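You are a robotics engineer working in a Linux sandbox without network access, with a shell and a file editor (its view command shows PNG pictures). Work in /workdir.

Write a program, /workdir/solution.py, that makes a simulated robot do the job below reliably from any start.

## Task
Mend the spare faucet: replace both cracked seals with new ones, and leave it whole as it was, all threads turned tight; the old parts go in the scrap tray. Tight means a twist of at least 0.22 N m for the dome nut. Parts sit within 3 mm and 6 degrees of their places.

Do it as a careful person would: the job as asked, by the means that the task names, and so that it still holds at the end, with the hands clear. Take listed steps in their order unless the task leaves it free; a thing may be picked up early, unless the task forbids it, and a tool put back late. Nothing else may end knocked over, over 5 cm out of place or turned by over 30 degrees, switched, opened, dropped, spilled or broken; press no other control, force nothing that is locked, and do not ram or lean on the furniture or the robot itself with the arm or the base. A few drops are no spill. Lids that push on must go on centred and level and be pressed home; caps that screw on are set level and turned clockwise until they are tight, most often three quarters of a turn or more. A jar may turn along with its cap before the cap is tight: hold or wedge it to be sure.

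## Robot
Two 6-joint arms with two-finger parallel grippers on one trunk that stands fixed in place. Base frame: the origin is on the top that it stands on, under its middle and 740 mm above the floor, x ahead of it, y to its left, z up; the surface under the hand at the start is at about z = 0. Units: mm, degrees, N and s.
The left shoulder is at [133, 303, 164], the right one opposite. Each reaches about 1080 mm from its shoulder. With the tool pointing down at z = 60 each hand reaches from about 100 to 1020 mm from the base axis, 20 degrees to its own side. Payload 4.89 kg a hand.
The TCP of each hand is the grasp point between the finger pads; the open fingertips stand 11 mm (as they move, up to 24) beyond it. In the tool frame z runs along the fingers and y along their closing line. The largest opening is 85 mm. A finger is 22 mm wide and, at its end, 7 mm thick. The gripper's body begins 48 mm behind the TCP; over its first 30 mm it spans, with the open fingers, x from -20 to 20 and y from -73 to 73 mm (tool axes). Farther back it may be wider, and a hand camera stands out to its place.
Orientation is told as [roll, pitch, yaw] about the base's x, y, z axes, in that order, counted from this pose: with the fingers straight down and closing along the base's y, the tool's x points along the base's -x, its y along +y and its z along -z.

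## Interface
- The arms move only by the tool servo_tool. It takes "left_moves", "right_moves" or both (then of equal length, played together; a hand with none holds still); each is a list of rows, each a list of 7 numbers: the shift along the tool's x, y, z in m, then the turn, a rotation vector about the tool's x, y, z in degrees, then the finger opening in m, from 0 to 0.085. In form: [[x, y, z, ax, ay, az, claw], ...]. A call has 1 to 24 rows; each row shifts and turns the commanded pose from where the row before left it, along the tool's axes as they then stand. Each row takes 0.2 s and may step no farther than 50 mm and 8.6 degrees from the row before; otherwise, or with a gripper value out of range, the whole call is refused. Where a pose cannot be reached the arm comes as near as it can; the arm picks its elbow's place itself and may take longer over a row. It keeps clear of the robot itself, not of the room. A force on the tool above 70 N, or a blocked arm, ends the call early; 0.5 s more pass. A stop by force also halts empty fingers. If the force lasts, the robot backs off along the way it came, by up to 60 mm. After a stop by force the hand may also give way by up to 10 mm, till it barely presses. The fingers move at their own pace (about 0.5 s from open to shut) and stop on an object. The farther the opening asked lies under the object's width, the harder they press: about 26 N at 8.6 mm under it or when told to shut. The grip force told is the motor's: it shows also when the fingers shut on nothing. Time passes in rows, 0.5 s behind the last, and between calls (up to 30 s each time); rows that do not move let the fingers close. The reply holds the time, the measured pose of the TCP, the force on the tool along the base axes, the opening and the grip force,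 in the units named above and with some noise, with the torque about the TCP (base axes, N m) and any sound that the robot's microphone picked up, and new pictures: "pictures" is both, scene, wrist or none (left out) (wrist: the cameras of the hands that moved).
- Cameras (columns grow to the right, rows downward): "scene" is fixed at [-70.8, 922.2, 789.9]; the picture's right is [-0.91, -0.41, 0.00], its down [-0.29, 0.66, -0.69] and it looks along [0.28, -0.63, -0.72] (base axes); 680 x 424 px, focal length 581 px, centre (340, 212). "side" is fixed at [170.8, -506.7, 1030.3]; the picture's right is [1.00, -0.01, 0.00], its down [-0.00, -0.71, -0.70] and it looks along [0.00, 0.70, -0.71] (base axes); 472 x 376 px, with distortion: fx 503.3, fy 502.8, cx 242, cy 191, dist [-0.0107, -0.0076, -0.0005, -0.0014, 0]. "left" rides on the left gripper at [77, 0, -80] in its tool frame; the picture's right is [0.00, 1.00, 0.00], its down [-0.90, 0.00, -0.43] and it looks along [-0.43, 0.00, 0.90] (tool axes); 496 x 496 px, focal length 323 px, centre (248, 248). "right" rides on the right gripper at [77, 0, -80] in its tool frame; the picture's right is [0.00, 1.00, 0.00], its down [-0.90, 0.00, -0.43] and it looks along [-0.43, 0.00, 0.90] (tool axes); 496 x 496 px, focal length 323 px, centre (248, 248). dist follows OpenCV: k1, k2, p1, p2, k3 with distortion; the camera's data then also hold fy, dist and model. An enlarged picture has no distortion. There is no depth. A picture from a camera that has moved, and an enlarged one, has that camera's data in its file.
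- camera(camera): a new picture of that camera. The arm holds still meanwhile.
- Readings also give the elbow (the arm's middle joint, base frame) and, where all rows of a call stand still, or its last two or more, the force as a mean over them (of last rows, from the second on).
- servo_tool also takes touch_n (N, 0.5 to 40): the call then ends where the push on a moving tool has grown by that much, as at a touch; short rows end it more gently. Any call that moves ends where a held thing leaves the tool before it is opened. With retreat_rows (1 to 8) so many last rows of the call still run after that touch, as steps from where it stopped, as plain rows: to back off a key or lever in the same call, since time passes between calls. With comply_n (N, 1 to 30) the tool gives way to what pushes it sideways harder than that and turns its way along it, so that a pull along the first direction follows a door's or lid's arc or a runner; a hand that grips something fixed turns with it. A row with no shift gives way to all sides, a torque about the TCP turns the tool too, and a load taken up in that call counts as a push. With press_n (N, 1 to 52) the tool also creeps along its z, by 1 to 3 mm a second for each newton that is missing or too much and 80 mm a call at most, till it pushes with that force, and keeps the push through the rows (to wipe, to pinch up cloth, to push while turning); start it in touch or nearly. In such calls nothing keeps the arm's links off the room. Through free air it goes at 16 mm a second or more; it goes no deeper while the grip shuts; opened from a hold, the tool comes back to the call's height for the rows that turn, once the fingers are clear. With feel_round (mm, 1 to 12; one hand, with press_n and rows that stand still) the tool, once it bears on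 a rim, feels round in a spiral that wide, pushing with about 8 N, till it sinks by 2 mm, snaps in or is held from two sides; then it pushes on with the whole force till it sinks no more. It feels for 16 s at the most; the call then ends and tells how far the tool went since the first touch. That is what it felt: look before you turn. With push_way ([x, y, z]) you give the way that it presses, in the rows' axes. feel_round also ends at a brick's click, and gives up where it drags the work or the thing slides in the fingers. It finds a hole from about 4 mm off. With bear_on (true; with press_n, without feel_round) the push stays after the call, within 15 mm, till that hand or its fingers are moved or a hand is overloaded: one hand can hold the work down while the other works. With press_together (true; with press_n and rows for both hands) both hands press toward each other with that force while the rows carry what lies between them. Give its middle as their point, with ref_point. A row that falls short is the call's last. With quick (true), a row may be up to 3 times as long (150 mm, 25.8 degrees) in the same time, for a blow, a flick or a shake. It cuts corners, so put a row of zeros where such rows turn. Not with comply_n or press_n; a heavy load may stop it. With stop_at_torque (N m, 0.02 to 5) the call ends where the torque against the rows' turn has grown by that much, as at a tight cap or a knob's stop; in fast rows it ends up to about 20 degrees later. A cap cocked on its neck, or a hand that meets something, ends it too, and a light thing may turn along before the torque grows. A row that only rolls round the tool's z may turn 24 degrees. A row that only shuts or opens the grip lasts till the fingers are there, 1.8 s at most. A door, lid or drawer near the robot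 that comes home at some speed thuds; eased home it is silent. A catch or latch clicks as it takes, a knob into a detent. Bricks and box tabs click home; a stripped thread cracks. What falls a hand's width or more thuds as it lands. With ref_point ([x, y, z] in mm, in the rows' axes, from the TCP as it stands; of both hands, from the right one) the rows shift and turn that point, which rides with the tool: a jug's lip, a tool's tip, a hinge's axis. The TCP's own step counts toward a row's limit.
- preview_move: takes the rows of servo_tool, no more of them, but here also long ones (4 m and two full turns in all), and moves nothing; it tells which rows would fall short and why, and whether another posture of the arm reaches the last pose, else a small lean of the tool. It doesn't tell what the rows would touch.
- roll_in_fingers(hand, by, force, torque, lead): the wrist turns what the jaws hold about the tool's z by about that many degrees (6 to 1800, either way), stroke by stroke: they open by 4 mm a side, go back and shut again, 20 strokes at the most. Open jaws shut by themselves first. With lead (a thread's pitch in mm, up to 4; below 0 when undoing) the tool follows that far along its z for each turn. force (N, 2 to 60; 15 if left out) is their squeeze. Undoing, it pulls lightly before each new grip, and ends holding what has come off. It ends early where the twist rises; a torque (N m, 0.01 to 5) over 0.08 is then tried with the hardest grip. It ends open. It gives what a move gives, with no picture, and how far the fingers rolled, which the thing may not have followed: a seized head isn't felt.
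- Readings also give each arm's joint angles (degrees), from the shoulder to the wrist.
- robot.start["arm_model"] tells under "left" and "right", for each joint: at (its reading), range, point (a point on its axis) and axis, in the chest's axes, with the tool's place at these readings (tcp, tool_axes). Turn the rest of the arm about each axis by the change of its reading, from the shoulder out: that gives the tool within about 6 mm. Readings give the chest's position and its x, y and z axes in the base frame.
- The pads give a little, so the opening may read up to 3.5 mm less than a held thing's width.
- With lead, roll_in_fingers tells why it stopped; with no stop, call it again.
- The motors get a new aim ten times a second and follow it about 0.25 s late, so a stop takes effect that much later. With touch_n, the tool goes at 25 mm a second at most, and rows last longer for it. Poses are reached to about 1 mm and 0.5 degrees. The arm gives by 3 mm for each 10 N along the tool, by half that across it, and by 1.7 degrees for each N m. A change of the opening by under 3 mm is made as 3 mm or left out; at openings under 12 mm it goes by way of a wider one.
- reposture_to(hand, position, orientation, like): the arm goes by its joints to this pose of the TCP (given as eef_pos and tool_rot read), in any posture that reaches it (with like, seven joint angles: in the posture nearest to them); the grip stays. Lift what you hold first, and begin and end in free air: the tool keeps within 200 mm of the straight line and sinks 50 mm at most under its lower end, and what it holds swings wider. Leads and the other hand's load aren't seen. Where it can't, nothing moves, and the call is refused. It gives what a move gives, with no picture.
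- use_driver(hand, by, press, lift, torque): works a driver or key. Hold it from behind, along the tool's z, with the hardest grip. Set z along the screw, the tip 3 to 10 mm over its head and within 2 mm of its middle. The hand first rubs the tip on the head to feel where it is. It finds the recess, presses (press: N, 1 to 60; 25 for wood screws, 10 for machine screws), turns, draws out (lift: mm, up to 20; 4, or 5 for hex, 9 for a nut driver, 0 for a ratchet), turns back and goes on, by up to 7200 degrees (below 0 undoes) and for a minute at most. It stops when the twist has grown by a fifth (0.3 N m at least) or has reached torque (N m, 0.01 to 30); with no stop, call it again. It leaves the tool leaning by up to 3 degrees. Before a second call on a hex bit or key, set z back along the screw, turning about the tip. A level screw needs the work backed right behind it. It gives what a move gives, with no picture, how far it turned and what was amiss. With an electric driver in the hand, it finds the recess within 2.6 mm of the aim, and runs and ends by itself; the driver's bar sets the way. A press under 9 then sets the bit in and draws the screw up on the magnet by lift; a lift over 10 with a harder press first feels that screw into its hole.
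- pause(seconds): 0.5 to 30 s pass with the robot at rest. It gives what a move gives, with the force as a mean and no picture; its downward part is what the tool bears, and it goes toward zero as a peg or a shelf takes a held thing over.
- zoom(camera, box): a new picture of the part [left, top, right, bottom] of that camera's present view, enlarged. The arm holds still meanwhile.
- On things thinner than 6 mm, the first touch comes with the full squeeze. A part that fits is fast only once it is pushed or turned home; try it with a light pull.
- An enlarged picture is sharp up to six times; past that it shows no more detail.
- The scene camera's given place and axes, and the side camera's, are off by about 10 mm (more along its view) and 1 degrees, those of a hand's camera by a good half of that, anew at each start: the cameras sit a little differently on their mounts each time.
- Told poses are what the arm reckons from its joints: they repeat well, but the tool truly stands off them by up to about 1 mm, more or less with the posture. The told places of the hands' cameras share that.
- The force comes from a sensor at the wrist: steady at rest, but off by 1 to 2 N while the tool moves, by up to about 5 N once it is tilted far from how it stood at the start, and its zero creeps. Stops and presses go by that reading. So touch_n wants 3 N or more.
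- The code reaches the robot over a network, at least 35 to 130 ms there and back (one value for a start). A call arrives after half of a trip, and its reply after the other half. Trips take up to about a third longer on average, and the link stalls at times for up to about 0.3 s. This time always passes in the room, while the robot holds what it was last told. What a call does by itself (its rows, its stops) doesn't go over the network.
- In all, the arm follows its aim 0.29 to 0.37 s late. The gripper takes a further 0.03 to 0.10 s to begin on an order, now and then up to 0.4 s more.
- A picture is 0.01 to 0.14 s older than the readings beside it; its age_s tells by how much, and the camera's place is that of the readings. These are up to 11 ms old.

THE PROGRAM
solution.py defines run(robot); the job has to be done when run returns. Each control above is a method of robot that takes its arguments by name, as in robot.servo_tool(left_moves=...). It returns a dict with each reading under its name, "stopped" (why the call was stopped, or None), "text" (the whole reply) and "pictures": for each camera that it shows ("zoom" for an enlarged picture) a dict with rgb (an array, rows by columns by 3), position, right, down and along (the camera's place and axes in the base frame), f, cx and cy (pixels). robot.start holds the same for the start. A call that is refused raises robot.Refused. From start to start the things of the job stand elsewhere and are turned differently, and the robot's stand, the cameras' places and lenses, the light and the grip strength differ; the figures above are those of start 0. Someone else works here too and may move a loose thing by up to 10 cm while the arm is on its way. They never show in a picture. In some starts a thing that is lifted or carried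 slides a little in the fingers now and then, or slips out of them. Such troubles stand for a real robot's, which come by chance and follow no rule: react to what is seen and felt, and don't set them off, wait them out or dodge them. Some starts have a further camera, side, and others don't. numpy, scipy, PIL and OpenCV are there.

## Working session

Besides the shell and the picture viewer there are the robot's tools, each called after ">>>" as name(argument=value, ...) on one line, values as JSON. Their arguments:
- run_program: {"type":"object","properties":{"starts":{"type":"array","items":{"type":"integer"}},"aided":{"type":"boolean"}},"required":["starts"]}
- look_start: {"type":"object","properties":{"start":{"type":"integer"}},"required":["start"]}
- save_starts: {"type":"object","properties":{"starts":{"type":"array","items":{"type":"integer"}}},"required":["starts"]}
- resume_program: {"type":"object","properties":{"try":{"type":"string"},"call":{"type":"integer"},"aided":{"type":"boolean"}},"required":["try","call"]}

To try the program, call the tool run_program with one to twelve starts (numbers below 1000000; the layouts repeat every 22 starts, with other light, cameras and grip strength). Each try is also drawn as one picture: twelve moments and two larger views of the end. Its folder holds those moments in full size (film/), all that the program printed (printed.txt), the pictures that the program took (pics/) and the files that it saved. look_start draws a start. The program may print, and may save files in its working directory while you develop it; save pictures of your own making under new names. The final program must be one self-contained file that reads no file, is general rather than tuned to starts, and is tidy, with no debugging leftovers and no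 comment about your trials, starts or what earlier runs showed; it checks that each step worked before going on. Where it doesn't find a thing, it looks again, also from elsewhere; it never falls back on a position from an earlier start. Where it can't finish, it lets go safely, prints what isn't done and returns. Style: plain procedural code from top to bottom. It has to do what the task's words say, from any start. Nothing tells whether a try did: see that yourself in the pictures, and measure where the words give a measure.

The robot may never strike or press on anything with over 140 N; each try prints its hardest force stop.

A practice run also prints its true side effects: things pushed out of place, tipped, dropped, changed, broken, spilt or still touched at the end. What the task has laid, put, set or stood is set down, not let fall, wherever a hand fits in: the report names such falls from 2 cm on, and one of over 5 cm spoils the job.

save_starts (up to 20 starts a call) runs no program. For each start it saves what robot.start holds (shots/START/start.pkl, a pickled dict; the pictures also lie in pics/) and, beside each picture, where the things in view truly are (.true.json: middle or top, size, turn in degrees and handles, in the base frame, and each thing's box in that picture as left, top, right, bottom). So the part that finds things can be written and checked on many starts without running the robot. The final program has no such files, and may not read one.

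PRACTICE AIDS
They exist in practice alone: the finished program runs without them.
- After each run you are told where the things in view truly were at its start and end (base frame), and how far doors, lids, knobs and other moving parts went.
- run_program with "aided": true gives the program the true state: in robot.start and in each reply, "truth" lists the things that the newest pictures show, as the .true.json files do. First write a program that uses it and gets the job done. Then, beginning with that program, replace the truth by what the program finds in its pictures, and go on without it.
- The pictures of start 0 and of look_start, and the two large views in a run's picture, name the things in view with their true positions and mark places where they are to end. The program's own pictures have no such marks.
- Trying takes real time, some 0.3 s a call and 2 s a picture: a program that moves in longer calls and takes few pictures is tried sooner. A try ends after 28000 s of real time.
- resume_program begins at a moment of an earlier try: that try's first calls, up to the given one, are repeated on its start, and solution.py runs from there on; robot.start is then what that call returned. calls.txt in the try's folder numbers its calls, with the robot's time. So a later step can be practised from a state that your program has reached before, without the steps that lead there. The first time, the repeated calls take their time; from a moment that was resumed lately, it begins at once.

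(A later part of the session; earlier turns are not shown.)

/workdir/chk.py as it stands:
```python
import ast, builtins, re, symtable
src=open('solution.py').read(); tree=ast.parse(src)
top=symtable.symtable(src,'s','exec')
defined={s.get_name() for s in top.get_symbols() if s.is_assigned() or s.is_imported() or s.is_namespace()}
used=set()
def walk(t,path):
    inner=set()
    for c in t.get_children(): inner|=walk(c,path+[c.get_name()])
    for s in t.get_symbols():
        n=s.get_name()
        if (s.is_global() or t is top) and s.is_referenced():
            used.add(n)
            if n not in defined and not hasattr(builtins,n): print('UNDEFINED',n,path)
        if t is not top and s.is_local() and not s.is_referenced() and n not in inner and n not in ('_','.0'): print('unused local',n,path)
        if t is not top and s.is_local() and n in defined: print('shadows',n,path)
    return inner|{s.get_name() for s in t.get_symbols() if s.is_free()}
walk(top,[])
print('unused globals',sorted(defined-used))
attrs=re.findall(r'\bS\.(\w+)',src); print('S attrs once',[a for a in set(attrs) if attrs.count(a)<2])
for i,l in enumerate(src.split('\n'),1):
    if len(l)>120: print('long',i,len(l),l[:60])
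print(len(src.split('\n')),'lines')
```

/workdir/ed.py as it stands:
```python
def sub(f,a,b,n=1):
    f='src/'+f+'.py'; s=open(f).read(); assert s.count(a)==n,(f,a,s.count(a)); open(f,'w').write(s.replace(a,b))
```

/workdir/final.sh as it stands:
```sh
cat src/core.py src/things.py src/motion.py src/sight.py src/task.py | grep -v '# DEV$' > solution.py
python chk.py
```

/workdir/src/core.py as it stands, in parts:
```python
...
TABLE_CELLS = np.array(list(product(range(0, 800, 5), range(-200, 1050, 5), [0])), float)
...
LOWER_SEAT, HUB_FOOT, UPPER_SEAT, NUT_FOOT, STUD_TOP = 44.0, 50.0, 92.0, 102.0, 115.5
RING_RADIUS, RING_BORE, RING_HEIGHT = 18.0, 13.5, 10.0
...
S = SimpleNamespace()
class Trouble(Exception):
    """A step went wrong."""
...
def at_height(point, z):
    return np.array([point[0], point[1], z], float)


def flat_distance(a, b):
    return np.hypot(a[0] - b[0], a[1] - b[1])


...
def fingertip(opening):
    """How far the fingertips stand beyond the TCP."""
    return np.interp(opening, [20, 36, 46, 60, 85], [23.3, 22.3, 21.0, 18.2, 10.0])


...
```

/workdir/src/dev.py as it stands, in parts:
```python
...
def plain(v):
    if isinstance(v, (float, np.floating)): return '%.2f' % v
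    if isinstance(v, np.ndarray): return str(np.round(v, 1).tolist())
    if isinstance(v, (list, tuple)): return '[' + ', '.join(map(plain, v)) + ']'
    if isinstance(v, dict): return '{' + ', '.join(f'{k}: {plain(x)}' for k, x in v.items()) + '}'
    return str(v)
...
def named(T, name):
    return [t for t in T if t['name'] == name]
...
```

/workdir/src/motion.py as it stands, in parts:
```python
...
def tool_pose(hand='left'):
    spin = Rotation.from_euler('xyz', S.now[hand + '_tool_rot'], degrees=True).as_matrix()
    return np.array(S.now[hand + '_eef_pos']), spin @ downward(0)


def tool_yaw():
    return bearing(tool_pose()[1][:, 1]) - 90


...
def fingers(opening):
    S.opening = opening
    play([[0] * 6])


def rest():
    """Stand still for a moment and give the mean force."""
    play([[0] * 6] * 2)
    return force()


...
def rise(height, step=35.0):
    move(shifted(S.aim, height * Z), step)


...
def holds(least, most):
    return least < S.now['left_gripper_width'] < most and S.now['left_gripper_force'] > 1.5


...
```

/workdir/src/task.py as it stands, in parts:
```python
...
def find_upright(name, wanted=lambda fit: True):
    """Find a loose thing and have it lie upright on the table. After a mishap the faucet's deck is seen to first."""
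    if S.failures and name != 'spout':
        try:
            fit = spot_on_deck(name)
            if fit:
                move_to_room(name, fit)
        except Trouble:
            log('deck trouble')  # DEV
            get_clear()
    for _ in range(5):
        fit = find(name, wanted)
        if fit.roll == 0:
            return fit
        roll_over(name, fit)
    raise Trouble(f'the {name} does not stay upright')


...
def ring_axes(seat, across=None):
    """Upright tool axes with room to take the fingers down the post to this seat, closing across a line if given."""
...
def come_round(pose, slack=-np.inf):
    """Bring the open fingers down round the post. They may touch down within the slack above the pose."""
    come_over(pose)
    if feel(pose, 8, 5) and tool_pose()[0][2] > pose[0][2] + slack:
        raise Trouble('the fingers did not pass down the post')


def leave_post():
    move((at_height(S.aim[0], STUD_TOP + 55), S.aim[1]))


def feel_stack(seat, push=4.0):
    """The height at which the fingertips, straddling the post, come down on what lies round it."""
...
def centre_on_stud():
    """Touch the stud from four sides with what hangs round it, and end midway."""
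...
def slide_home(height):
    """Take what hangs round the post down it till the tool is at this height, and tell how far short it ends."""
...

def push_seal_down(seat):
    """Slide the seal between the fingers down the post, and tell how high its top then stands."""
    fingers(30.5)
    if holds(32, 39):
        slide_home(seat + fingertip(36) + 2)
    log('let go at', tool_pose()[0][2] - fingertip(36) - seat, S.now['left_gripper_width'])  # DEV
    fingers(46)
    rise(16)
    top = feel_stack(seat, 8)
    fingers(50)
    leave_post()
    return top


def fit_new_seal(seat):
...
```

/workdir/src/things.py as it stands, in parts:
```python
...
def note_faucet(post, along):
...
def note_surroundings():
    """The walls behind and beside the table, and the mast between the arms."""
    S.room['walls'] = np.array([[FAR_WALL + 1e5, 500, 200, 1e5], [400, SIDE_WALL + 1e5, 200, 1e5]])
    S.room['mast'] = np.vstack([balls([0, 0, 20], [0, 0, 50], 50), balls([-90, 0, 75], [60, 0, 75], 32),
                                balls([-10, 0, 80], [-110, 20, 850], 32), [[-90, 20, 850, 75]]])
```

>>> run_program(starts=[220,221,222,223,224,225,226,227,228,229,230,231], aided=false)

```text
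start 220: the program ran to its end; ended at 946 s after 540 calls; force stops 0; side effects: none; picture: runs/092_start220/film.png
truly, at the start (base frame, mm): seal middle [78.0, 102.0, 5.0], turned 112.0 degrees; swivel spout middle [226.0, 455.0, 89.0], turned -114.0 degrees; seal middle [356.0, 307.0, 5.0], turned 36.0 degrees; dome nut middle [255.0, 520.0, 115.0], turned -90.0 degrees; cracked seal middle [255.0, 520.0, 97.0], turned -90.0 degrees; fix scrap top [138.0, 256.0, 4.0], turned -43.0 degrees; leaflet middle [577.0, 265.0, 133.0], turned -99.0 degrees; spares block middle [250.0, 45.0, 10.0], turned -90.0 degrees; vent cap middle [315.0, -175.0, 8.0], turned -90.0 degrees; scrap tray middle [138.0, 256.0, 11.0], turned -43.0 degrees
truly, at the end (base frame, mm): seal middle [256.0, 520.0, 97.0], turned 106.0 degrees; swivel spout middle [225.0, 455.0, 89.0], turned -115.0 degrees; seal middle [255.0, 519.0, 49.0], turned 16.0 degrees; dome nut middle [255.0, 520.0, 115.0], turned 110.0 degrees; cracked seal middle [117.0, 271.0, 9.0], turned 15.0 degrees; cracked seal middle [153.0, 236.0, 9.0], turned -16.0 degrees; fix scrap top [138.0, 256.0, 4.0], turned -43.0 degrees; scrap tray middle [138.0, 256.0, 11.0], turned -43.0 degrees; spares block middle [250.0, 45.0, 10.0], turned -90.0 degrees; seedling pot middle [313.0, -335.0, 24.0], turned -90.0 degrees; seedling pot middle [313.0, -255.0, 24.0], turned -90.0 degrees; leaflet middle [577.0, 265.0, 133.0], turned -99.0 degrees; pot deck middle [435.0, -325.0, 13.0], turned -90.0 degrees; seedling pot middle [240.0, -375.0, 24.0], turned -90.0 degrees; seedling pot middle [240.0, -295.0, 24.0], turned -90.0 degrees; leaflet middle [629.0, -500.0, 133.0], turned -90.0 degrees
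The faucet is mended.

start 221: the program ran to its end; ended at 1049 s after 562 calls; force stops 0; side effects: none; picture: runs/092_start221/film.png
truly, at the start (base frame, mm): seal middle [445.0, 573.0, 5.0], turned -29.0 degrees; swivel spout middle [226.0, 555.0, 89.0], turned -114.0 degrees; seal middle [226.0, 7.0, 5.0], turned 22.0 degrees; dome nut middle [255.0, 620.0, 115.0], turned -90.0 degrees; cracked seal middle [255.0, 620.0, 97.0], turned -90.0 degrees; fix scrap top [205.0, 379.0, 4.0], turned 96.0 degrees; leaflet middle [503.0, 315.0, 133.0], turned -89.0 degrees; spares block middle [250.0, 145.0, 10.0], turned -90.0 degrees; vent cap middle [315.0, -75.0, 8.0], turned -90.0 degrees; seedling pot middle [240.0, -115.0, 24.0], turned -90.0 degrees; seedling pot middle [313.0, -155.0, 24.0], turned -90.0 degrees
truly, at the end (base frame, mm): seal middle [256.0, 620.0, 97.0], turned -42.0 degrees; swivel spout middle [226.0, 555.0, 89.0], turned -115.0 degrees; seal middle [255.0, 619.0, 49.0], turned 120.0 degrees; dome nut middle [255.0, 620.0, 115.0], turned -173.0 degrees; cracked seal middle [206.0, 403.0, 9.0], turned -113.0 degrees; cracked seal middle [212.0, 358.0, 9.0], turned -138.0 degrees; fix scrap top [206.0, 379.0, 4.0], turned 96.0 degrees; scrap tray middle [206.0, 379.0, 11.0], turned 96.0 degrees; leaflet middle [503.0, 315.0, 133.0], turned -89.0 degrees; spares block middle [250.0, 145.0, 10.0], turned -90.0 degrees; leaflet middle [630.0, -400.0, 133.0], turned -90.0 degrees; seedling pot middle [313.0, -235.0, 24.0], turned -90.0 degrees; propagator trough middle [270.0, -440.0, 30.0], turned -90.0 degrees; seedling pot middle [240.0, -275.0, 24.0], turned -90.0 degrees; pot deck middle [435.0, -225.0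, 13.0], turned -90.0 degrees
Trying to fit the lower new seal: the new seal is not in the fingers
The faucet is mended.

start 222: the program ran to its end; ended at 1273 s after 851 calls; force stops 0; side effects: none; picture: runs/092_start222/film.png
truly, at the start (base frame, mm): seal middle [391.0, 203.0, 5.0], turned -143.0 degrees; swivel spout middle [226.0, 455.0, 89.0], turned -114.0 degrees; seal middle [360.0, 386.0, 5.0], turned -31.0 degrees; dome nut middle [255.0, 520.0, 115.0], turned -90.0 degrees; cracked seal middle [255.0, 520.0, 97.0], turned -90.0 degrees; fix scrap top [147.0, 213.0, 4.0], turned -99.0 degrees; leaflet middle [571.0, 267.0, 133.0], turned -83.0 degrees; spares block middle [250.0, 45.0, 10.0], turned -90.0 degrees
truly, at the end (base frame, mm): seal middle [256.0, 520.0, 97.0], turned 154.0 degrees; swivel spout middle [225.0, 455.0, 89.0], turned -116.0 degrees; seal middle [255.0, 519.0, 49.0], turned -121.0 degrees; dome nut middle [255.0, 520.0, 115.0], turned 103.0 degrees; cracked seal middle [157.0, 236.0, 9.0], turned 15.0 degrees; cracked seal middle [149.0, 189.0, 9.0], turned -24.0 degrees; fix scrap top [147.0, 212.0, 4.0], turned -99.0 degrees; scrap tray middle [147.0, 212.0, 11.0], turned -99.0 degrees; spares block middle [250.0, 45.0, 10.0], turned -90.0 degrees; leaflet middle [571.0, 267.0, 133.0], turned -83.0 degrees; seedling pot middle [313.0, -335.0, 24.0], turned -90.0 degrees; seedling pot middle [313.0, -255.0, 24.0], turned -90.0 degrees; pot deck middle [435.0, -325.0, 13.0], turned -90.0 degrees; seedling pot middle [240.0, -375.0, 24.0], turned -90.0 degrees; seedling pot middle [240.0, -295.0, 24.0], turned -90.0 degrees; leaflet middle [629.0, -500.0, 133.0], turned -90.0 degrees
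Trying to fit the lower new seal: the new seal does not go home
The faucet is mended.

start 223: the program ran to its end; ended at 927 s after 551 calls; force stops 0; side effects: none; picture: runs/092_start223/film.png
truly, at the start (base frame, mm): seal middle [342.0, 36.0, 5.0], turned -170.0 degrees; swivel spout middle [226.0, 455.0, 89.0], turned -114.0 degrees; seal middle [146.0, 144.0, 5.0], turned -133.0 degrees; dome nut middle [255.0, 520.0, 115.0], turned -90.0 degrees; cracked seal middle [255.0, 520.0, 97.0], turned -90.0 degrees; fix scrap top [162.0, 296.0, 4.0], turned -8.0 degrees; leaflet middle [423.0, 327.0, 133.0], turned -94.0 degrees; spares block middle [250.0, 45.0, 10.0], turned -90.0 degrees; vent cap middle [315.0, -175.0, 8.0], turned -90.0 degrees; seedling pot middle [240.0, -215.0, 24.0], turned -90.0 degrees; seedling pot middle [313.0, -255.0, 24.0], turned -90.0 degrees; scrap tray middle [162.0, 296.0, 11.0], turned -8.0 degrees
truly, at the end (base frame, mm): seal middle [256.0, 520.0, 97.0], turned -127.0 degrees; swivel spout middle [226.0, 455.0, 89.0], turned -115.0 degrees; seal middle [255.0, 519.0, 49.0], turned 176.0 degrees; dome nut middle [255.0, 520.0, 115.0], turned -31.0 degrees; cracked seal middle [138.0, 295.0, 9.0], turned -77.0 degrees; cracked seal middle [185.0, 290.0, 9.0], turned -47.0 degrees; fix scrap top [163.0, 296.0, 4.0], turned -8.0 degrees; scrap tray middle [163.0, 296.0, 11.0], turned -8.0 degrees; leaflet middle [423.0, 327.0, 133.0], turned -94.0 degrees; spares block middle [250.0, 45.0, 10.0], turned -90.0 degrees; seedling pot middle [313.0, -335.0, 24.0], turned -90.0 degrees; seedling pot middle [313.0, -255.0, 24.0], turned -90.0 degrees; pot deck middle [435.0, -325.0, 13.0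], turned -90.0 degrees; seedling pot middle [240.0, -375.0, 24.0], turned -90.0 degrees; seedling pot middle [240.0, -295.0, 24.0], turned -90.0 degrees; leaflet middle [629.0, -500.0, 133.0], turned -90.0 degrees
Trying to fit the upper new seal: the new seal is not in the fingers
The faucet is mended.

start 224: the program ran to its end; ended at 886 s after 515 calls; force stops 0; side effects: none; picture: runs/092_start224/film.png
truly, at the start (base frame, mm): seal middle [106.0, 59.0, 5.0], turned -153.0 degrees; swivel spout middle [226.0, 455.0, 89.0], turned -114.0 degrees; seal middle [147.0, 155.0, 5.0], turned -96.0 degrees; dome nut middle [255.0, 520.0, 115.0], turned -90.0 degrees; cracked seal middle [255.0, 520.0, 97.0], turned -90.0 degrees; fix scrap top [219.0, 295.0, 4.0], turned 76.0 degrees; leaflet middle [463.0, 327.0, 133.0], turned -72.0 degrees
truly, at the end (base frame, mm): seal middle [256.0, 520.0, 97.0], turned 82.0 degrees; swivel spout middle [225.0, 455.0, 89.0], turned -115.0 degrees; seal middle [255.0, 519.0, 49.0], turned -140.0 degrees; dome nut middle [255.0, 520.0, 115.0], turned -46.0 degrees; cracked seal middle [235.0, 325.0, 9.0], turned 14.0 degrees; cracked seal middle [222.0, 274.0, 9.0], turned -49.0 degrees; fix scrap top [221.0, 298.0, 4.0], turned 76.0 degrees; scrap tray middle [221.0, 298.0, 11.0], turned 76.0 degrees; leaflet middle [463.0, 327.0, 133.0], turned -72.0 degrees; spares block middle [250.0, 45.0, 10.0], turned -90.0 degrees; seedling pot middle [313.0, -335.0, 24.0], turned -90.0 degrees; seedling pot middle [313.0, -255.0, 24.0], turned -90.0 degrees; pot deck middle [435.0, -325.0, 13.0], turned -90.0 degrees; seedling pot middle [240.0, -375.0, 24.0], turned -90.0 degrees; seedling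 pot middle [240.0, -295.0, 24.0], turned -90.0 degrees; leaflet middle [630.0, -500.0, 133.0], turned -90.0 degrees
The faucet is mended.

start 225: the program ran to its end; ended at 847 s after 512 calls; force stops 0; side effects: none; picture: runs/092_start225/film.png
truly, at the start (base frame, mm): seal middle [99.0, 157.0, 5.0], turned -112.0 degrees; swivel spout middle [226.0, 455.0, 89.0], turned -114.0 degrees; seal middle [58.0, 274.0, 5.0], turned -44.0 degrees; dome nut middle [255.0, 520.0, 115.0], turned -90.0 degrees; cracked seal middle [255.0, 520.0, 97.0], turned -90.0 degrees; fix scrap top [301.0, 252.0, 4.0], turned -132.0 degrees; leaflet middle [504.0, 267.0, 133.0], turned -93.0 degrees; spares block middle [250.0, 45.0, 10.0], turned -90.0 degrees; scrap tray middle [301.0, 252.0, 11.0], turned -132.0 degrees; vent cap middle [315.0, -175.0, 8.0], turned -90.0 degrees
truly, at the end (base frame, mm): seal middle [255.0, 520.0, 49.0], turned -145.0 degrees; swivel spout middle [226.0, 455.0, 89.0], turned -115.0 degrees; seal middle [256.0, 520.0, 97.0], turned 124.0 degrees; dome nut middle [255.0, 520.0, 115.0], turned -96.0 degrees; cracked seal middle [290.0, 230.0, 9.0], turned -75.0 degrees; cracked seal middle [322.0, 264.0, 9.0], turned -24.0 degrees; fix scrap top [301.0, 251.0, 4.0], turned -132.0 degrees; leaflet middle [504.0, 267.0, 133.0], turned -93.0 degrees; scrap tray middle [301.0, 251.0, 11.0], turned -132.0 degrees; spares block middle [250.0, 45.0, 10.0], turned -90.0 degrees; seedling pot middle [313.0, -335.0, 24.0], turned -90.0 degrees; seedling pot middle [313.0, -255.0, 24.0], turned -90.0 degrees; pot deck middle [435.0, -325.0, 13.0], turned -90.0 degrees; seedling pot middle [240.0, -375.0, 24.0],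 turned -90.0 degrees; seedling pot middle [240.0, -295.0, 24.0], turned -90.0 degrees; leaflet middle [630.0, -500.0, 133.0], turned -90.0 degrees
The faucet is mended.

start 226: the program ran to its end; ended at 950 s after 523 calls; force stops 0; side effects: none; picture: runs/092_start226/film.png
truly, at the start (base frame, mm): seal middle [333.0, 39.0, 5.0], turned 118.0 degrees; swivel spout middle [226.0, 555.0, 89.0], turned -114.0 degrees; seal middle [347.0, 164.0, 5.0], turned -50.0 degrees; dome nut middle [255.0, 620.0, 115.0], turned -90.0 degrees; cracked seal middle [255.0, 620.0, 97.0], turned -90.0 degrees; fix scrap top [315.0, 302.0, 4.0], turned 167.0 degrees; vent cap middle [315.0, -75.0, 8.0], turned -90.0 degrees; seedling pot middle [313.0, -155.0, 24.0], turned -90.0 degrees; spares block middle [250.0, 145.0, 10.0], turned -90.0 degrees; seedling pot middle [240.0, -115.0, 24.0], turned -90.0 degrees; seedling pot middle [240.0, -195.0, 24.0], turned -90.0 degrees
truly, at the end (base frame, mm): seal middle [256.0, 620.0, 97.0], turned 83.0 degrees; swivel spout middle [227.0, 555.0, 89.0], turned -114.0 degrees; seal middle [255.0, 619.0, 49.0], turned -52.0 degrees; dome nut middle [255.0, 620.0, 115.0], turned -177.0 degrees; cracked seal middle [291.0, 301.0, 9.0], turned -78.0 degrees; cracked seal middle [339.0, 287.0, 9.0], turned -72.0 degrees; fix scrap top [315.0, 302.0, 4.0], turned 167.0 degrees; scrap tray middle [315.0, 302.0, 11.0], turned 167.0 degrees; spares block middle [250.0, 145.0, 10.0], turned -90.0 degrees; leaflet middle [517.0, 400.0, 133.0], turned -91.0 degrees; vent cap middle [315.0, -75.0, 8.0], turned -90.0 degrees; leaflet middle [630.0, -400.0, 133.0], turned -90.0 degrees; seedling pot middle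 [313.0, -235.0, 24.0], turned -90.0 degrees; seedling pot middle [240.0, -115.0, 24.0], turned -90.0 degrees; propagator trough middle [270.0, -440.0, 30.0], turned -90.0 degrees; seedling pot middle [240.0, -275.0, 24.0], turned -90.0 degrees
The faucet is mended.

start 227: the program ran to its end; ended at 748 s after 439 calls; force stops 0; side effects: none; picture: runs/092_start227/film.png
truly, at the start (base frame, mm): seal middle [336.0, 232.0, 5.0], turned -139.0 degrees; swivel spout middle [226.0, 555.0, 89.0], turned -114.0 degrees; seal middle [325.0, 151.0, 5.0], turned 162.0 degrees; dome nut middle [255.0, 620.0, 115.0], turned -90.0 degrees; cracked seal middle [255.0, 620.0, 97.0], turned -90.0 degrees; fix scrap top [255.0, 396.0, 4.0], turned 82.0 degrees; leaflet middle [524.0, 312.0, 133.0], turned -103.0 degrees; vent cap middle [315.0, -75.0, 8.0], turned -90.0 degrees; pot deck middle [435.0, -225.0, 13.0], turned -90.0 degrees; seedling pot middle [313.0, -155.0, 24.0], turned -90.0 degrees; seedling pot middle [240.0, -115.0, 24.0], turned -90.0 degrees; seedling pot middle [313.0, -235.0, 24.0], turned -90.0 degrees
truly, at the end (base frame, mm): seal middle [256.0, 620.0, 97.0], turned 164.0 degrees; swivel spout middle [227.0, 555.0, 89.0], turned -114.0 degrees; seal middle [255.0, 619.0, 49.0], turned 146.0 degrees; dome nut middle [255.0, 620.0, 115.0], turned 159.0 degrees; cracked seal middle [258.0, 373.0, 9.0], turned -10.0 degrees; cracked seal middle [262.0, 421.0, 9.0], turned 177.0 degrees; fix scrap top [256.0, 396.0, 4.0], turned 82.0 degrees; scrap tray middle [256.0, 396.0, 11.0], turned 82.0 degrees; spares block middle [250.0, 145.0, 10.0], turned -90.0 degrees; leaflet middle [524.0, 312.0, 133.0], turned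 -103.0 degrees; leaflet middle [630.0, -400.0, 133.0], turned -90.0 degrees; seedling pot middle [313.0, -235.0, 24.0], turned -90.0 degrees; propagator trough middle [270.0, -440.0, 30.0], turned -90.0 degrees; seedling pot middle [240.0, -275.0, 24.0], turned -90.0 degrees; pot deck middle [435.0, -225.0, 13.0], turned -90.0 degrees
The faucet is mended.

start 228: the program ran to its end; ended at 1020 s after 584 calls; force stops 0; side effects: none; picture: runs/092_start228/film.png
truly, at the start (base frame, mm): seal middle [247.0, 336.0, 5.0], turned 76.0 degrees; swivel spout middle [226.0, 455.0, 89.0], turned -114.0 degrees; seal middle [334.0, 74.0, 5.0], turned -114.0 degrees; dome nut middle [255.0, 520.0, 115.0], turned -90.0 degrees; cracked seal middle [255.0, 520.0, 97.0], turned -90.0 degrees; fix scrap top [153.0, 208.0, 4.0], turned 72.0 degrees; leaflet middle [514.0, 345.0, 133.0], turned -111.0 degrees; spares block middle [250.0, 45.0, 10.0], turned -90.0 degrees; vent cap middle [315.0, -175.0, 8.0], turned -90.0 degrees
truly, at the end (base frame, mm): seal middle [256.0, 520.0, 97.0], turned -25.0 degrees; swivel spout middle [226.0, 455.0, 89.0], turned -114.0 degrees; seal middle [255.0, 519.0, 49.0], turned -115.0 degrees; dome nut middle [255.0, 520.0, 115.0], turned -124.0 degrees; cracked seal middle [167.0, 230.0, 9.0], turned 0.0 degrees; cracked seal middle [152.0, 185.0, 9.0], turned -26.0 degrees; fix scrap top [154.0, 207.0, 4.0], turned 72.0 degrees; scrap tray middle [154.0, 207.0, 11.0], turned 72.0 degrees; spares block middle [250.0, 45.0, 10.0], turned -90.0 degrees; leaflet middle [514.0, 345.0, 133.0], turned -111.0 degrees; seedling pot middle [313.0, -335.0, 24.0], turned -90.0 degrees; seedling pot middle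 [313.0, -255.0, 24.0], turned -90.0 degrees; pot deck middle [435.0, -325.0, 13.0], turned -90.0 degrees; seedling pot middle [240.0, -375.0, 24.0], turned -90.0 degrees; seedling pot middle [240.0, -295.0, 24.0], turned -90.0 degrees; leaflet middle [629.0, -500.0, 133.0], turned -90.0 degrees
Trying to put the spout on: the spout is not in the fingers
Trying to fit the upper new seal: the new seal is not in the fingers
The faucet is mended.

start 229: the program ran to its end; ended at 1027 s after 594 calls; force stops 0; side effects: none; picture: runs/092_start229/film.png
truly, at the start (base frame, mm): seal middle [307.0, 328.0, 5.0], turned -157.0 degrees; swivel spout middle [226.0, 455.0, 89.0], turned -114.0 degrees; seal middle [238.0, 283.0, 5.0], turned 22.0 degrees; dome nut middle [255.0, 520.0, 115.0], turned -90.0 degrees; fix scrap top [145.0, 167.0, 4.0], turned 100.0 degrees; leaflet middle [492.0, 316.0, 133.0], turned -90.0 degrees; spares block middle [250.0, 45.0, 10.0], turned -90.0 degrees; vent cap middle [315.0, -175.0, 8.0], turned -90.0 degrees; seedling pot middle [240.0, -215.0, 24.0], turned -90.0 degrees
truly, at the end (base frame, mm): seal middle [255.0, 520.0, 49.0], turned -176.0 degrees; swivel spout middle [226.0, 455.0, 89.0], turned -114.0 degrees; seal middle [256.0, 520.0, 97.0], turned 20.0 degrees; dome nut middle [255.0, 520.0, 115.0], turned 96.0 degrees; cracked seal middle [145.0, 193.0, 9.0], turned -75.0 degrees; cracked seal middle [155.0, 145.0, 9.0], turned -23.0 degrees; fix scrap top [145.0, 167.0, 4.0], turned 100.0 degrees; scrap tray middle [145.0, 167.0, 11.0], turned 100.0 degrees; spares block middle [250.0, 45.0, 10.0], turned -90.0 degrees; leaflet middle [492.0, 316.0, 133.0], turned -90.0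 degrees; seedling pot middle [313.0, -335.0, 24.0], turned -90.0 degrees; seedling pot middle [313.0, -255.0, 24.0], turned -90.0 degrees; pot deck middle [435.0, -325.0, 13.0], turned -90.0 degrees; seedling pot middle [240.0, -375.0, 24.0], turned -90.0 degrees; seedling pot middle [240.0, -295.0, 24.0], turned -90.0 degrees; leaflet middle [629.0, -500.0, 133.0], turned -90.0 degrees
Trying to put the spout on: the spout is not in the fingers
The faucet is mended.

start 230: the program ran to its end; ended at 944 s after 571 calls; force stops 0; side effects: none; picture: runs/092_start230/film.png
truly, at the start (base frame, mm): seal middle [86.0, 200.0, 5.0], turned -116.0 degrees; swivel spout middle [226.0, 455.0, 89.0], turned -114.0 degrees; seal middle [183.0, -100.0, 5.0], turned 30.0 degrees; dome nut middle [255.0, 520.0, 115.0], turned -90.0 degrees; cracked seal middle [255.0, 520.0, 97.0], turned -90.0 degrees; fix scrap top [212.0, 274.0, 4.0], turned -41.0 degrees; spares block middle [250.0, 45.0, 10.0], turned -90.0 degrees; leaflet middle [573.0, 263.0, 133.0], turned -79.0 degrees; scrap tray middle [212.0, 274.0, 11.0], turned -41.0 degrees; vent cap middle [315.0, -175.0, 8.0], turned -90.0 degrees; seedling pot middle [240.0, -215.0, 24.0], turned -90.0 degrees; seedling pot middle [313.0, -255.0, 24.0], turned -90.0 degrees
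truly, at the end (base frame, mm): seal middle [256.0, 520.0, 97.0], turned -116.0 degrees; swivel spout middle [226.0, 455.0, 89.0], turned -115.0 degrees; seal middle [255.0, 520.0, 49.0], turned -3.0 degrees; dome nut middle [255.0, 520.0, 115.0], turned 106.0 degrees; cracked seal middle [191.0, 285.0, 9.0], turned -135.0 degrees; cracked seal middle [226.0, 255.0, 9.0], turned -45.0 degrees; fix scrap top [212.0, 274.0, 4.0], turned -41.0 degrees; scrap tray middle [212.0, 274.0, 11.0], turned -41.0 degrees; spares block middle [250.0, 45.0, 10.0], turned -90.0 degrees; leaflet middle [573.0, 263.0, 133.0], turned -79.0 degrees; seedling pot middle [313.0, -335.0, 24.0], turned -90.0 degrees; seedling pot middle [313.0, -255.0, 24.0], turned -90.0 degrees; pot deck middle [435.0, -325.0, 13.0], turned -90.0 degrees; seedling pot middle [240.0, -375.0, 24.0], turned -90.0 degrees; seedling pot middle [240.0, -295.0, 24.0], turned -90.0 degrees; leaflet middle [630.0, -500.0, 133.0], turned -90.0 degrees
The faucet is mended.

start 231: the program ran to its end; ended at 798 s after 474 calls; force stops 0; side effects: none; picture: runs/092_start231/film.png
truly, at the start (base frame, mm): seal middle [345.0, 178.0, 5.0], turned 90.0 degrees; swivel spout middle [226.0, 555.0, 89.0], turned -114.0 degrees; seal middle [392.0, 404.0, 5.0], turned 3.0 degrees; dome nut middle [255.0, 620.0, 115.0], turned -90.0 degrees; cracked seal middle [255.0, 620.0, 97.0], turned -90.0 degrees; fix scrap top [184.0, 312.0, 4.0], turned -84.0 degrees; leaflet middle [571.0, 325.0, 133.0], turned -96.0 degrees; vent cap middle [315.0, -75.0, 8.0], turned -90.0 degrees; pot deck middle [435.0, -225.0, 13.0], turned -90.0 degrees
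truly, at the end (base frame, mm): seal middle [255.0, 619.0, 49.0], turned 75.0 degrees; swivel spout middle [226.0, 555.0, 89.0], turned -115.0 degrees; seal middle [256.0, 620.0, 97.0], turned -23.0 degrees; dome nut middle [255.0, 620.0, 115.0], turned -173.0 degrees; cracked seal middle [186.0, 338.0, 9.0], turned -51.0 degrees; cracked seal middle [193.0, 290.0, 9.0], turned -64.0 degrees; fix scrap top [185.0, 312.0, 4.0], turned -84.0 degrees; scrap tray middle [185.0, 312.0, 11.0], turned -84.0 degrees; spares block middle [250.0, 145.0, 10.0], turned -90.0 degrees; leaflet middle [571.0, 325.0, 133.0], turned -96.0 degrees; leaflet middle [630.0, -400.0, 133.0], turned -90.0 degrees; vent cap middle [315.0, -75.0, 8.0], turned -90.0 degrees; seedling pot middle [313.0, -235.0, 24.0], turned -90.0 degrees; propagator trough middle [270.0, -440.0, 30.0], turned -90.0 degrees; seedling pot middle [240.0, -115.0, 24.0], turned -90.0 degrees; seedling pot middle [240.0, -275.0, 24.0], turned -90.0 degrees
The faucet is mended.
```

```bash
cd /workdir; awk '$2>380 && $2<900' runs/092_start222/calls.txt | awk '{printf "%s:%d%s ", $1,$2,($4=="camera"?"C":"")}'; echo; ls runs/092_start222/film
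```

```text
232:382 233:384 234:387 235:390 236:390 237:396 238:397 239:398 240:400 241:402 242:403 243:404 244:405 245:406 246:410 247:410C 248:412 249:412C 250:414 251:414C 252:416 253:419 254:419C 255:420 256:422 257:424 258:425 259:427 260:428 261:431 262:432 263:435 264:437 265:438 266:439 267:440 268:441 269:442 270:444 271:445 272:446 273:447 274:448 275:451 276:452 277:455 278:456 279:458 280:458 281:460 282:461 283:462 284:463 285:464 286:465 287:466 288:467 289:469 290:470 291:471 292:472 293:473 294:474 295:475 296:476 297:478 298:479 299:480 300:481 301:482 302:483 303:484 304:485 305:486 306:488 307:489 308:490 309:491 310:492 311:493 312:494 313:495 314:496 315:497 316:498 317:499 318:500 319:506 320:509 321:510 322:512 323:514 324:515 325:516 326:517 327:518 328:519 329:520 330:522 331:523 332:524 333:525 334:526 335:527 336:528 337:529 338:531 339:532 340:533 341:534 342:535 343:537 344:537 345:539 346:540 347:541 348:542 349:543 350:544 351:546 352:547 353:548 354:549 355:550 356:551 357:552 358:553 359:554 360:555 361:556 362:557 363:558 364:564 365:567 366:568 367:570 368:571 369:573 370:573 371:575 372:576 373:577 374:579 375:580 376:581 377:582 378:583 379:584 380:585 381:586 382:587 383:588 384:589 385:591 386:592 387:593 388:594 389:595 390:596 391:597 392:598 393:600 394:600 395:602 396:603 397:604 398:605 399:606 400:607 401:608 402:609 403:610 404:612 405:613 406:614 407:615 408:616 409:621 410:624 411:625 412:628 413:630 414:631 415:631 416:633 417:634 418:635 419:636 420:637 421:638 422:639 423:640 424:641 425:642 426:643 427:644 428:645 429:646 430:647 431:648 432:649 433:650 434:651 435:652 436:653 437:654 438:656 439:656 440:657 441:659 442:661 443:662 444:664 445:668 446:669 447:670 448:671 449:672 450:674 451:675 452:676 453:677 454:678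 455:684 456:687 457:688 458:691 459:692 460:693 461:694 462:695 463:696 464:697 465:698 466:700 467:700 468:702 469:702 470:704 471:705 472:706 473:707 474:708 475:709 476:710 477:711 478:712 479:713 480:714 481:715 482:717 483:717 484:719 485:720 486:721 487:722 488:723 489:724 490:725 491:726 492:727 493:728 494:729 495:731 496:731 497:732 498:734 499:735 500:736 501:738 502:739 503:740 504:743 505:744 506:745 507:746 508:751 509:754 510:755 511:758 512:760 513:761 514:762 515:763 516:764 517:765 518:766 519:768 520:769 521:770 522:771 523:772 524:773 525:774 526:775 527:777 528:777 529:779 530:780 531:781 532:782 533:783 534:784 535:785 536:786 537:788 538:788 539:789 540:790 541:791 542:792 543:794 544:794 545:796 546:796 547:798 548:799 549:800 550:801 551:802 552:803 553:808 554:811 555:812 556:815 557:817 558:818 559:819 560:820 561:822 562:823 563:824 564:825 565:826 566:827 567:828 568:829 569:830 570:831 571:833 572:834 573:835 574:836 575:837 576:838 577:840 578:840 579:842 580:843 581:844 582:845 583:846 584:847 585:849 586:850 587:851 588:853 589:854 590:855 591:856 592:857 593:861 594:862 595:863 596:864 597:867 598:867C 599:874 600:874C 601:879 602:879C 603:881 604:885 605:885C 606:886 607:888 608:890 609:891 610:892 611:893 612:894 613:896 614:899 
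00_0s.png
01_38s.png
02_97s.png
03_142s.png
04_199s.png
05_311s.png
06_427s.png
07_662s.png
08_774s.png
09_909s.png
10_1119s.png
11_1273s.png
```

```bash
cd /workdir && cat > solution.py <<'EOF'
import numpy as np
def show(r):
    print(r['time_s'], r['left_eef_pos'], r['left_tool_rot'], r['left_ft_force'], r['left_torque'], r['left_gripper_width'], r['left_gripper_force'], r.get('stopped'))
def run(robot):
    show(robot.start)
    r = robot.zoom(camera='left', box=[148, 180, 348, 380])
    print([t for t in r.get('truth', []) if t['name'] == 'seal'])
EOF
```

```text
(no output)
```

>>> resume_program(try="runs/092_start222", call=271, aided=true)

```text
start 222: the program ran to its end; ended at 445 s after 1 calls; force stops 0; side effects: none; picture: runs/093_start222/film.png
truly, at the start (base frame, mm): seal middle [391.0, 203.0, 5.0], turned -143.0 degrees; swivel spout middle [226.0, 455.0, 89.0], turned -114.0 degrees; seal middle [360.0, 386.0, 5.0], turned -31.0 degrees; dome nut middle [255.0, 520.0, 115.0], turned -90.0 degrees; cracked seal middle [255.0, 520.0, 97.0], turned -90.0 degrees; fix scrap top [147.0, 213.0, 4.0], turned -99.0 degrees; leaflet middle [571.0, 267.0, 133.0], turned -83.0 degrees; spares block middle [250.0, 45.0, 10.0], turned -90.0 degrees
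truly, at the end (base frame, mm): seal middle [391.0, 203.0, 5.0], turned -143.0 degrees; swivel spout middle [464.0, 746.0, 28.0], turned 0.0 degrees; seal middle [256.0, 521.0, 95.0], turned -57.0 degrees; dome nut middle [429.0, 622.0, 14.0], turned -45.0 degrees; cracked seal middle [157.0, 236.0, 9.0], turned 15.0 degrees; cracked seal middle [149.0, 189.0, 9.0], turned -24.0 degrees; fix scrap top [147.0, 212.0, 4.0], turned -99.0 degrees; scrap tray middle [147.0, 212.0, 11.0], turned -99.0 degrees; leaflet middle [571.0, 267.0, 133.0], turned -83.0 degrees; seedling pot middle [313.0, -335.0, 24.0], turned -90.0 degrees; seedling pot middle [313.0, -255.0, 24.0], turned -90.0 degrees; pot deck middle [435.0, -325.0, 13.0], turned -90.0 degrees; seedling pot middle [240.0, -375.0, 24.0], turned -90.0 degrees; seedling pot middle [240.0, -295.0, 24.0], turned -90.0 degrees; leaflet middle [629.0, -500.0, 133.0], turned -90.0 degrees
445.0 [254.7, 519.8, 126.9] [-0.9, 1.7, 0.0] [-0.3, 0.3, 0.3] [-0.02, -0.05, -0.01] 28.8 0.0 None
[{'name': 'seal', 'centre': [391.0, 203.0, 5.0], 'size': [36.0, 36.0, 10.0], 'yaw': -143.0, 'tilt': 0, 'foot_top_z': [0.0, 10.0]}, {'name': 'seal', 'centre': [256.0, 521.0, 95.0], 'size': [36.0, 36.0, 10.0], 'yaw': -57.0, 'tilt': 18, 'foot_top_z': [83.0, 107.0]}]
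```

```bash
cd /workdir && cat > src/exp4.py <<'EOF'


def seal_truth(tag):
    T = [t for t in named(S.robot.camera(camera='left').get('truth', []), 'seal') if flat_distance(t['centre'], S.post) < 30]
    print(tag, plain(tool_pose()[0]), round(tool_yaw()), S.now['left_gripper_width'], [(t['centre'], t['tilt']) for t in T])

def run(robot):
    S.robot, S.now, S.opening, S.load, S.failures = robot, robot.start, 29.0, None, 0
    S.room, S.places, S.views = {}, defaultdict(list), []
    S.mount_error, S.bare = np.zeros(6), np.zeros(len(TABLE_CELLS), bool)
    S.shoulder = np.array([60, 420, 164.1]); S.aim = tool_pose()
    note_surroundings(); note_faucet(np.array([254.8, 519.9, 0]), Y)
    seat = LOWER_SEAT; top = 99.2
    fingers(50); leave_post()
    for k in range(3):
        fingers(50)
        come_round((at_height(S.post, top - RING_HEIGHT + fingertip(36)), ring_axes(seat, S.aim[1][:, 1])))
        seal_truth('round')
        fingers(30.5)
        seal_truth('gripped')
        rise(10, 3)
        seal_truth('lifted')
        centre_on_stud()
        seal_truth('centred')
        top = push_seal_down(seat)
        seal_truth(f'top {top:.1f}')
        if top < seat + RING_HEIGHT + 2.5: break
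EOF
cat src/core.py src/things.py src/motion.py src/sight.py src/dev.py src/task.py src/exp4.py > solution.py
```

```text
(no output)
```

>>> resume_program(try="runs/092_start222", call=271, aided=true)

```text
start 222: the program ran to its end; ended at 577 s after 116 calls; force stops 0; side effects: none; picture: runs/094_start222/film.png
truly, at the start (base frame, mm): seal middle [391.0, 203.0, 5.0], turned -143.0 degrees; swivel spout middle [226.0, 455.0, 89.0], turned -114.0 degrees; seal middle [360.0, 386.0, 5.0], turned -31.0 degrees; dome nut middle [255.0, 520.0, 115.0], turned -90.0 degrees; cracked seal middle [255.0, 520.0, 97.0], turned -90.0 degrees; fix scrap top [147.0, 213.0, 4.0], turned -99.0 degrees; leaflet middle [571.0, 267.0, 133.0], turned -83.0 degrees; spares block middle [250.0, 45.0, 10.0], turned -90.0 degrees
truly, at the end (base frame, mm): seal middle [391.0, 203.0, 5.0], turned -143.0 degrees; swivel spout middle [464.0, 746.0, 28.0], turned 0.0 degrees; seal middle [255.0, 520.0, 49.0], turned -68.0 degrees; dome nut middle [429.0, 622.0, 14.0], turned -45.0 degrees; cracked seal middle [157.0, 236.0, 9.0], turned 15.0 degrees; cracked seal middle [149.0, 189.0, 9.0], turned -24.0 degrees; fix scrap top [147.0, 212.0, 4.0], turned -99.0 degrees; scrap tray middle [147.0, 212.0, 11.0], turned -99.0 degrees; leaflet middle [571.0, 267.0, 133.0], turned -83.0 degrees; seedling pot middle [313.0, -335.0, 24.0], turned -90.0 degrees; seedling pot middle [313.0, -255.0, 24.0], turned -90.0 degrees; pot deck middle [435.0, -325.0, 13.0], turned -90.0 degrees; seedling pot middle [240.0, -375.0, 24.0], turned -90.0 degrees; seedling pot middle [240.0, -295.0, 24.0], turned -90.0 degrees; leaflet middle [629.0, -500.0,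 133.0], turned -90.0 degrees
round [254.4, 519.9, 111.9] -90 49.5 [([256.0, 521.0, 95.0], 18)]
gripped [255.9, 520.0, 112.5] -90 36.9 [([256.0, 521.0, 95.0], 18)]
lifted [255.7, 519.9, 120.9] -90 36.9 [([255.0, 521.0, 104.0], 18)]
centred [255.6, 520.5, 120.7] -90 36.9 [([255.0, 521.0, 103.0], 17)]
top 101.7 [255.8, 519.9, 170.7] -90 50.4 [([255.0, 521.0, 95.0], 17)]
round [254.7, 520.2, 113.5] 0 50.4 [([255.0, 521.0, 95.0], 17)]
gripped [254.5, 520.6, 114.0] 0 37.2 [([255.0, 521.0, 95.0], 17)]
lifted [254.0, 520.7, 122.0] 0 37.2 [([255.0, 521.0, 103.0], 17)]
centred [254.2, 521.1, 121.8] 0 37.2 [([255.0, 521.0, 103.0], 16)]
top 54.5 [254.3, 519.9, 171.4] 0 50.1 [([255.0, 520.0, 49.0], 0)]
```

```bash
cd /workdir && grep -n "^# " runs/094_start222/trace.txt | cut -c1-80 | tr '\n' ';'; echo; grep -B3 "slid to" runs/094_start222/trace.txt | tail -12 | cut -c1-150; grep -h "let go at" runs/0[6-8]*/trace.txt | awk '{print int($5/10)*10, int($6)}' | sort -n | uniq -c
```

```text
11:# probe [1.10, -0.70];15:# probe [-0.10, -0.70];19:# slid to 45.90;23:# probe [0.40, -0.90];27:# probe [0.00, -0.50];30:# slid to 46.50;34:# probe [0.40, -0.80];38:# probe [0.10, -0.50];41:# slid to 46.00;45:# probe [0.40, -1.00];49:# probe [0.20, -0.40];52:# slid to 43.70;56:# probe [0.50, -0.60];60:# probe [0.10, -0.30];62:# let go at 48.90 36.90;67:# stack 101.66;79:# probe [0.90, -0.10];83:# probe [1.70, -0.50];87:# slid to 45.30;91:# probe [0.60, 0.00];95:# probe [0.50, -0.40];98:# slid to 45.40;102:# probe [0.80, 0.10];106:# probe [0.60, -0.30];109:# slid to 45.10;113:# probe [0.70, 0.10];117:# probe [0.50, -0.80];120:# slid to 45.10;124:# probe [0.40, 0.00];128:# probe [0.50, -0.60];130:# let go at 50.30 37.20;135:# stack 54.46;
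540.5 p[254.1, 520.5, 113.7] r[-0.6, 1.4, 0.2] F[0.4, 0.3, 0.0] T[-0.07, -0.06, 0.01] w37.2/29.0 q-63.8 e[-0.3, -0.4, 48.4] {'touch_n': 6} stopped in 
# slid to 45.40
--
# probe [0.60, -0.30]
548.2 p[253.9, 520.8, 117.3] r[-0.6, 1.5, 0.2] F[0.1, 1.3, -0.4] T[-0.14, -0.02, 0.0] w37.2/25.7 q-63.9 e[-0.4, -0.3, 0.2]  
549.5 p[254.3, 520.5, 113.4] r[-0.6, 1.5, 0.2] F[0.5, 0.1, 0.2] T[-0.03, -0.01, 0.01] w37.2/25.7 q-63.7 e[-0.0, -0.6, 48.1] {'touch_n': 9} stopped in 
# slid to 45.10
--
# probe [0.50, -0.80]
557.3 p[254.7, 520.7, 116.1] r[-0.6, 1.5, 0.2] F[-0.5, 0.4, 0.3] T[-0.02, -0.05, -0.01] w37.2/25.6 q-63.6 e[0.4, -0.3, -0.7]  
558.7 p[254.3, 520.6, 113.4] r[-0.5, 1.5, 0.2] F[-0.3, -0.1, 0.5] T[0.01, -0.02, 0.0] w37.2/25.9 q-63.6 e[0.0, -0.4, 48.1] {'touch_n': 12} stopped in 
# slid to 45.10
      2 0 30
     55 0 34
     28 0 35
     24 0 36
      1 10 29
      9 10 30
      1 10 35
      2 40 30
      2 40 34
      1 40 35
      2 40 36
      1 50 29
      6 50 30
      2 50 31
      1 50 36
```

```bash
cd /workdir && python - <<'EOF'
s=open('src/exp4.py').read()
a=s.index("    for k in range(3):")
s=s[:a]+'''    for k in range(4):
        fingers(50)
        come_round((at_height(S.post, top - RING_HEIGHT + fingertip(36)), ring_axes(seat, S.aim[1][:, 1])))
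        fingers(30.5)
        rise(8, 3)
        centre_on_stud()
        seal_truth('centred')
        fingers(46)
        rest()
        seal_truth('released')
        rise(16)
        top = feel_stack(seat, 8)
        fingers(50)
        leave_post()
        seal_truth(f'top {top:.1f}')
        if top < seat + RING_HEIGHT + 2.5: break
'''
open('src/exp4.py','w').write(s)
EOF
cat src/core.py src/things.py src/motion.py src/sight.py src/dev.py src/task.py src/exp4.py > solution.py
```

```text
(no output)
```

>>> resume_program(try="runs/092_start222", call=271, aided=true)

```text
start 222: the program ran to its end; ended at 516 s after 49 calls; force stops 0; side effects: none; picture: runs/095_start222/film.png
truly, at the start (base frame, mm): seal middle [391.0, 203.0, 5.0], turned -143.0 degrees; swivel spout middle [226.0, 455.0, 89.0], turned -114.0 degrees; seal middle [360.0, 386.0, 5.0], turned -31.0 degrees; dome nut middle [255.0, 520.0, 115.0], turned -90.0 degrees; cracked seal middle [255.0, 520.0, 97.0], turned -90.0 degrees; fix scrap top [147.0, 213.0, 4.0], turned -99.0 degrees; leaflet middle [571.0, 267.0, 133.0], turned -83.0 degrees; spares block middle [250.0, 45.0, 10.0], turned -90.0 degrees
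truly, at the end (base frame, mm): seal middle [391.0, 203.0, 5.0], turned -143.0 degrees; swivel spout middle [464.0, 746.0, 28.0], turned 0.0 degrees; seal middle [255.0, 520.0, 49.0], turned -54.0 degrees; dome nut middle [429.0, 622.0, 14.0], turned -45.0 degrees; cracked seal middle [157.0, 236.0, 9.0], turned 15.0 degrees; cracked seal middle [149.0, 189.0, 9.0], turned -24.0 degrees; fix scrap top [147.0, 212.0, 4.0], turned -99.0 degrees; scrap tray middle [147.0, 212.0, 11.0], turned -99.0 degrees; leaflet middle [571.0, 267.0, 133.0], turned -83.0 degrees; seedling pot middle [313.0, -335.0, 24.0], turned -90.0 degrees; seedling pot middle [313.0, -255.0, 24.0], turned -90.0 degrees; pot deck middle [435.0, -325.0, 13.0], turned -90.0 degrees; seedling pot middle [240.0, -375.0, 24.0], turned -90.0 degrees; seedling pot middle [240.0, -295.0, 24.0], turned -90.0 degrees; leaflet middle [629.0, -500.0, 133.0], turned -90.0 degrees
centred [256.0, 520.5, 118.6] -90 36.9 [([256.0, 521.0, 101.0], 18)]
released [256.1, 520.5, 119.5] -90 46.5 [([255.0, 521.0, 94.0], 14)]
top 98.8 [256.1, 520.1, 171.0] -90 50.4 [([255.0, 520.0, 49.0], 0)]
centred [253.7, 519.6, 119.4] -180 30.3 [([255.0, 520.0, 49.0], 0)]
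released [253.7, 519.6, 119.3] -180 46.5 [([255.0, 520.0, 49.0], 0)]
top 54.5 [253.2, 518.9, 170.4] -180 50.4 [([255.0, 520.0, 49.0], 0)]
```

```bash
cd /workdir && cat > e2.py <<'EOF'
from ed import sub
sub('task', '''def push_seal_down(seat):
    """Slide the seal between the fingers down the post, and tell how high its top then stands."""
    fingers(30.5)
    if holds(32, 39):
        slide_home(seat + fingertip(36) + 2)
''', '''def push_seal_down(seat, cocked=False):
    """Slide the seal between the fingers down the post, or ease a cocked one up to let it settle anew.
    Then press it with the fingertips, and tell how high its top stands."""
    fingers(30.5)
    if holds(32, 39) and cocked:
        rise(8, 3)
        centre_on_stud()
    elif holds(32, 39):
        slide_home(seat + fingertip(36) + 2)
''')
sub('task', '''    for _ in range(5):
        if top < seat + RING_HEIGHT / 2:
''', '''    for cocked in (True, False) * 3:
        if top < seat + RING_HEIGHT / 2:
''')
sub('task', '''        top = push_seal_down(seat)
    raise Trouble('the new seal does not go home')''', '''        top = push_seal_down(seat, cocked and top < STUD_TOP - 8)
    raise Trouble('the new seal does not go home')''')
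s=open('src/exp4.py').read()
a=s.index("    for k in range(4):")
s=s[:a]+'''    S.failures = 1
    fit_new_seal(seat)
    seal_truth('end')
'''
open('src/exp4.py','w').write(s)
EOF
python e2.py; cat src/core.py src/things.py src/motion.py src/sight.py src/dev.py src/task.py src/exp4.py > solution.py
```

```text
(no output)
```

>>> resume_program(try="runs/092_start222", call=271, aided=true)

```text
start 222: the program ran to its end; ended at 542 s after 73 calls; force stops 0; side effects: none; picture: runs/096_start222/film.png
truly, at the start (base frame, mm): seal middle [391.0, 203.0, 5.0], turned -143.0 degrees; swivel spout middle [226.0, 455.0, 89.0], turned -114.0 degrees; seal middle [360.0, 386.0, 5.0], turned -31.0 degrees; dome nut middle [255.0, 520.0, 115.0], turned -90.0 degrees; cracked seal middle [255.0, 520.0, 97.0], turned -90.0 degrees; fix scrap top [147.0, 213.0, 4.0], turned -99.0 degrees; leaflet middle [571.0, 267.0, 133.0], turned -83.0 degrees; spares block middle [250.0, 45.0, 10.0], turned -90.0 degrees
truly, at the end (base frame, mm): seal middle [391.0, 203.0, 5.0], turned -143.0 degrees; swivel spout middle [464.0, 746.0, 28.0], turned 0.0 degrees; seal middle [255.0, 520.0, 49.0], turned -54.0 degrees; dome nut middle [429.0, 622.0, 14.0], turned -45.0 degrees; cracked seal middle [157.0, 236.0, 9.0], turned 15.0 degrees; cracked seal middle [149.0, 189.0, 9.0], turned -24.0 degrees; fix scrap top [147.0, 212.0, 4.0], turned -99.0 degrees; scrap tray middle [147.0, 212.0, 11.0], turned -99.0 degrees; leaflet middle [571.0, 267.0, 133.0], turned -83.0 degrees; seedling pot middle [313.0, -335.0, 24.0], turned -90.0 degrees; seedling pot middle [313.0, -255.0, 24.0], turned -90.0 degrees; pot deck middle [435.0, -325.0,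 13.0], turned -90.0 degrees; seedling pot middle [240.0, -375.0, 24.0], turned -90.0 degrees; seedling pot middle [240.0, -295.0, 24.0], turned -90.0 degrees; leaflet middle [629.0, -500.0, 133.0], turned -90.0 degrees
end [254.7, 520.5, 170.0] 0 50.1 [([255.0, 520.0, 49.0], 0)]
```

```bash
cd /workdir && grep "^# " runs/096_start222/trace.txt | grep -v probe | cut -c1-80 | tr '\n' ';'
```

```text
# stack 103.16;# let go at 57.50 28.80;# stack 95.56;# slid to 39.40;# slid to 39.70;# slid to 39.00;# slid to 38.60;# let go at 41.70 36.00;# stack 54.16;
```

```bash
cd /workdir && sh final.sh | grep -v "unused local"; cp solution.py final_d.py; diff final_c.py final_d.py; awk 'length>120' solution.py | wc -l; grep -n -i "DEV\|log(\|trace\|truth\|pickle\|open(" solution.py | grep -v "is_open("
```

```text
unused globals ['run']
S attrs once []
1870 lines
1775,1776c1775,1777
< def push_seal_down(seat):
<     """Slide the seal between the fingers down the post, and tell how high its top then stands."""
---
> def push_seal_down(seat, cocked=False):
>     """Slide the seal between the fingers down the post, or ease a cocked one up to let it settle anew.
>     Then press it with the fingertips, and tell how high its top stands."""
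1778c1779,1782
<     if holds(32, 39):
---
>     if holds(32, 39) and cocked:
>         rise(8, 3)
>         centre_on_stud()
>     elif holds(32, 39):
1793c1797
<     for _ in range(5):
---
>     for cocked in (True, False) * 3:
1801c1805
<         top = push_seal_down(seat)
---
>         top = push_seal_down(seat, cocked and top < STUD_TOP - 8)
0
602:                           light=blurred(np.log(picture['rgb'].astype(np.float32) + 20), 0.8))
```

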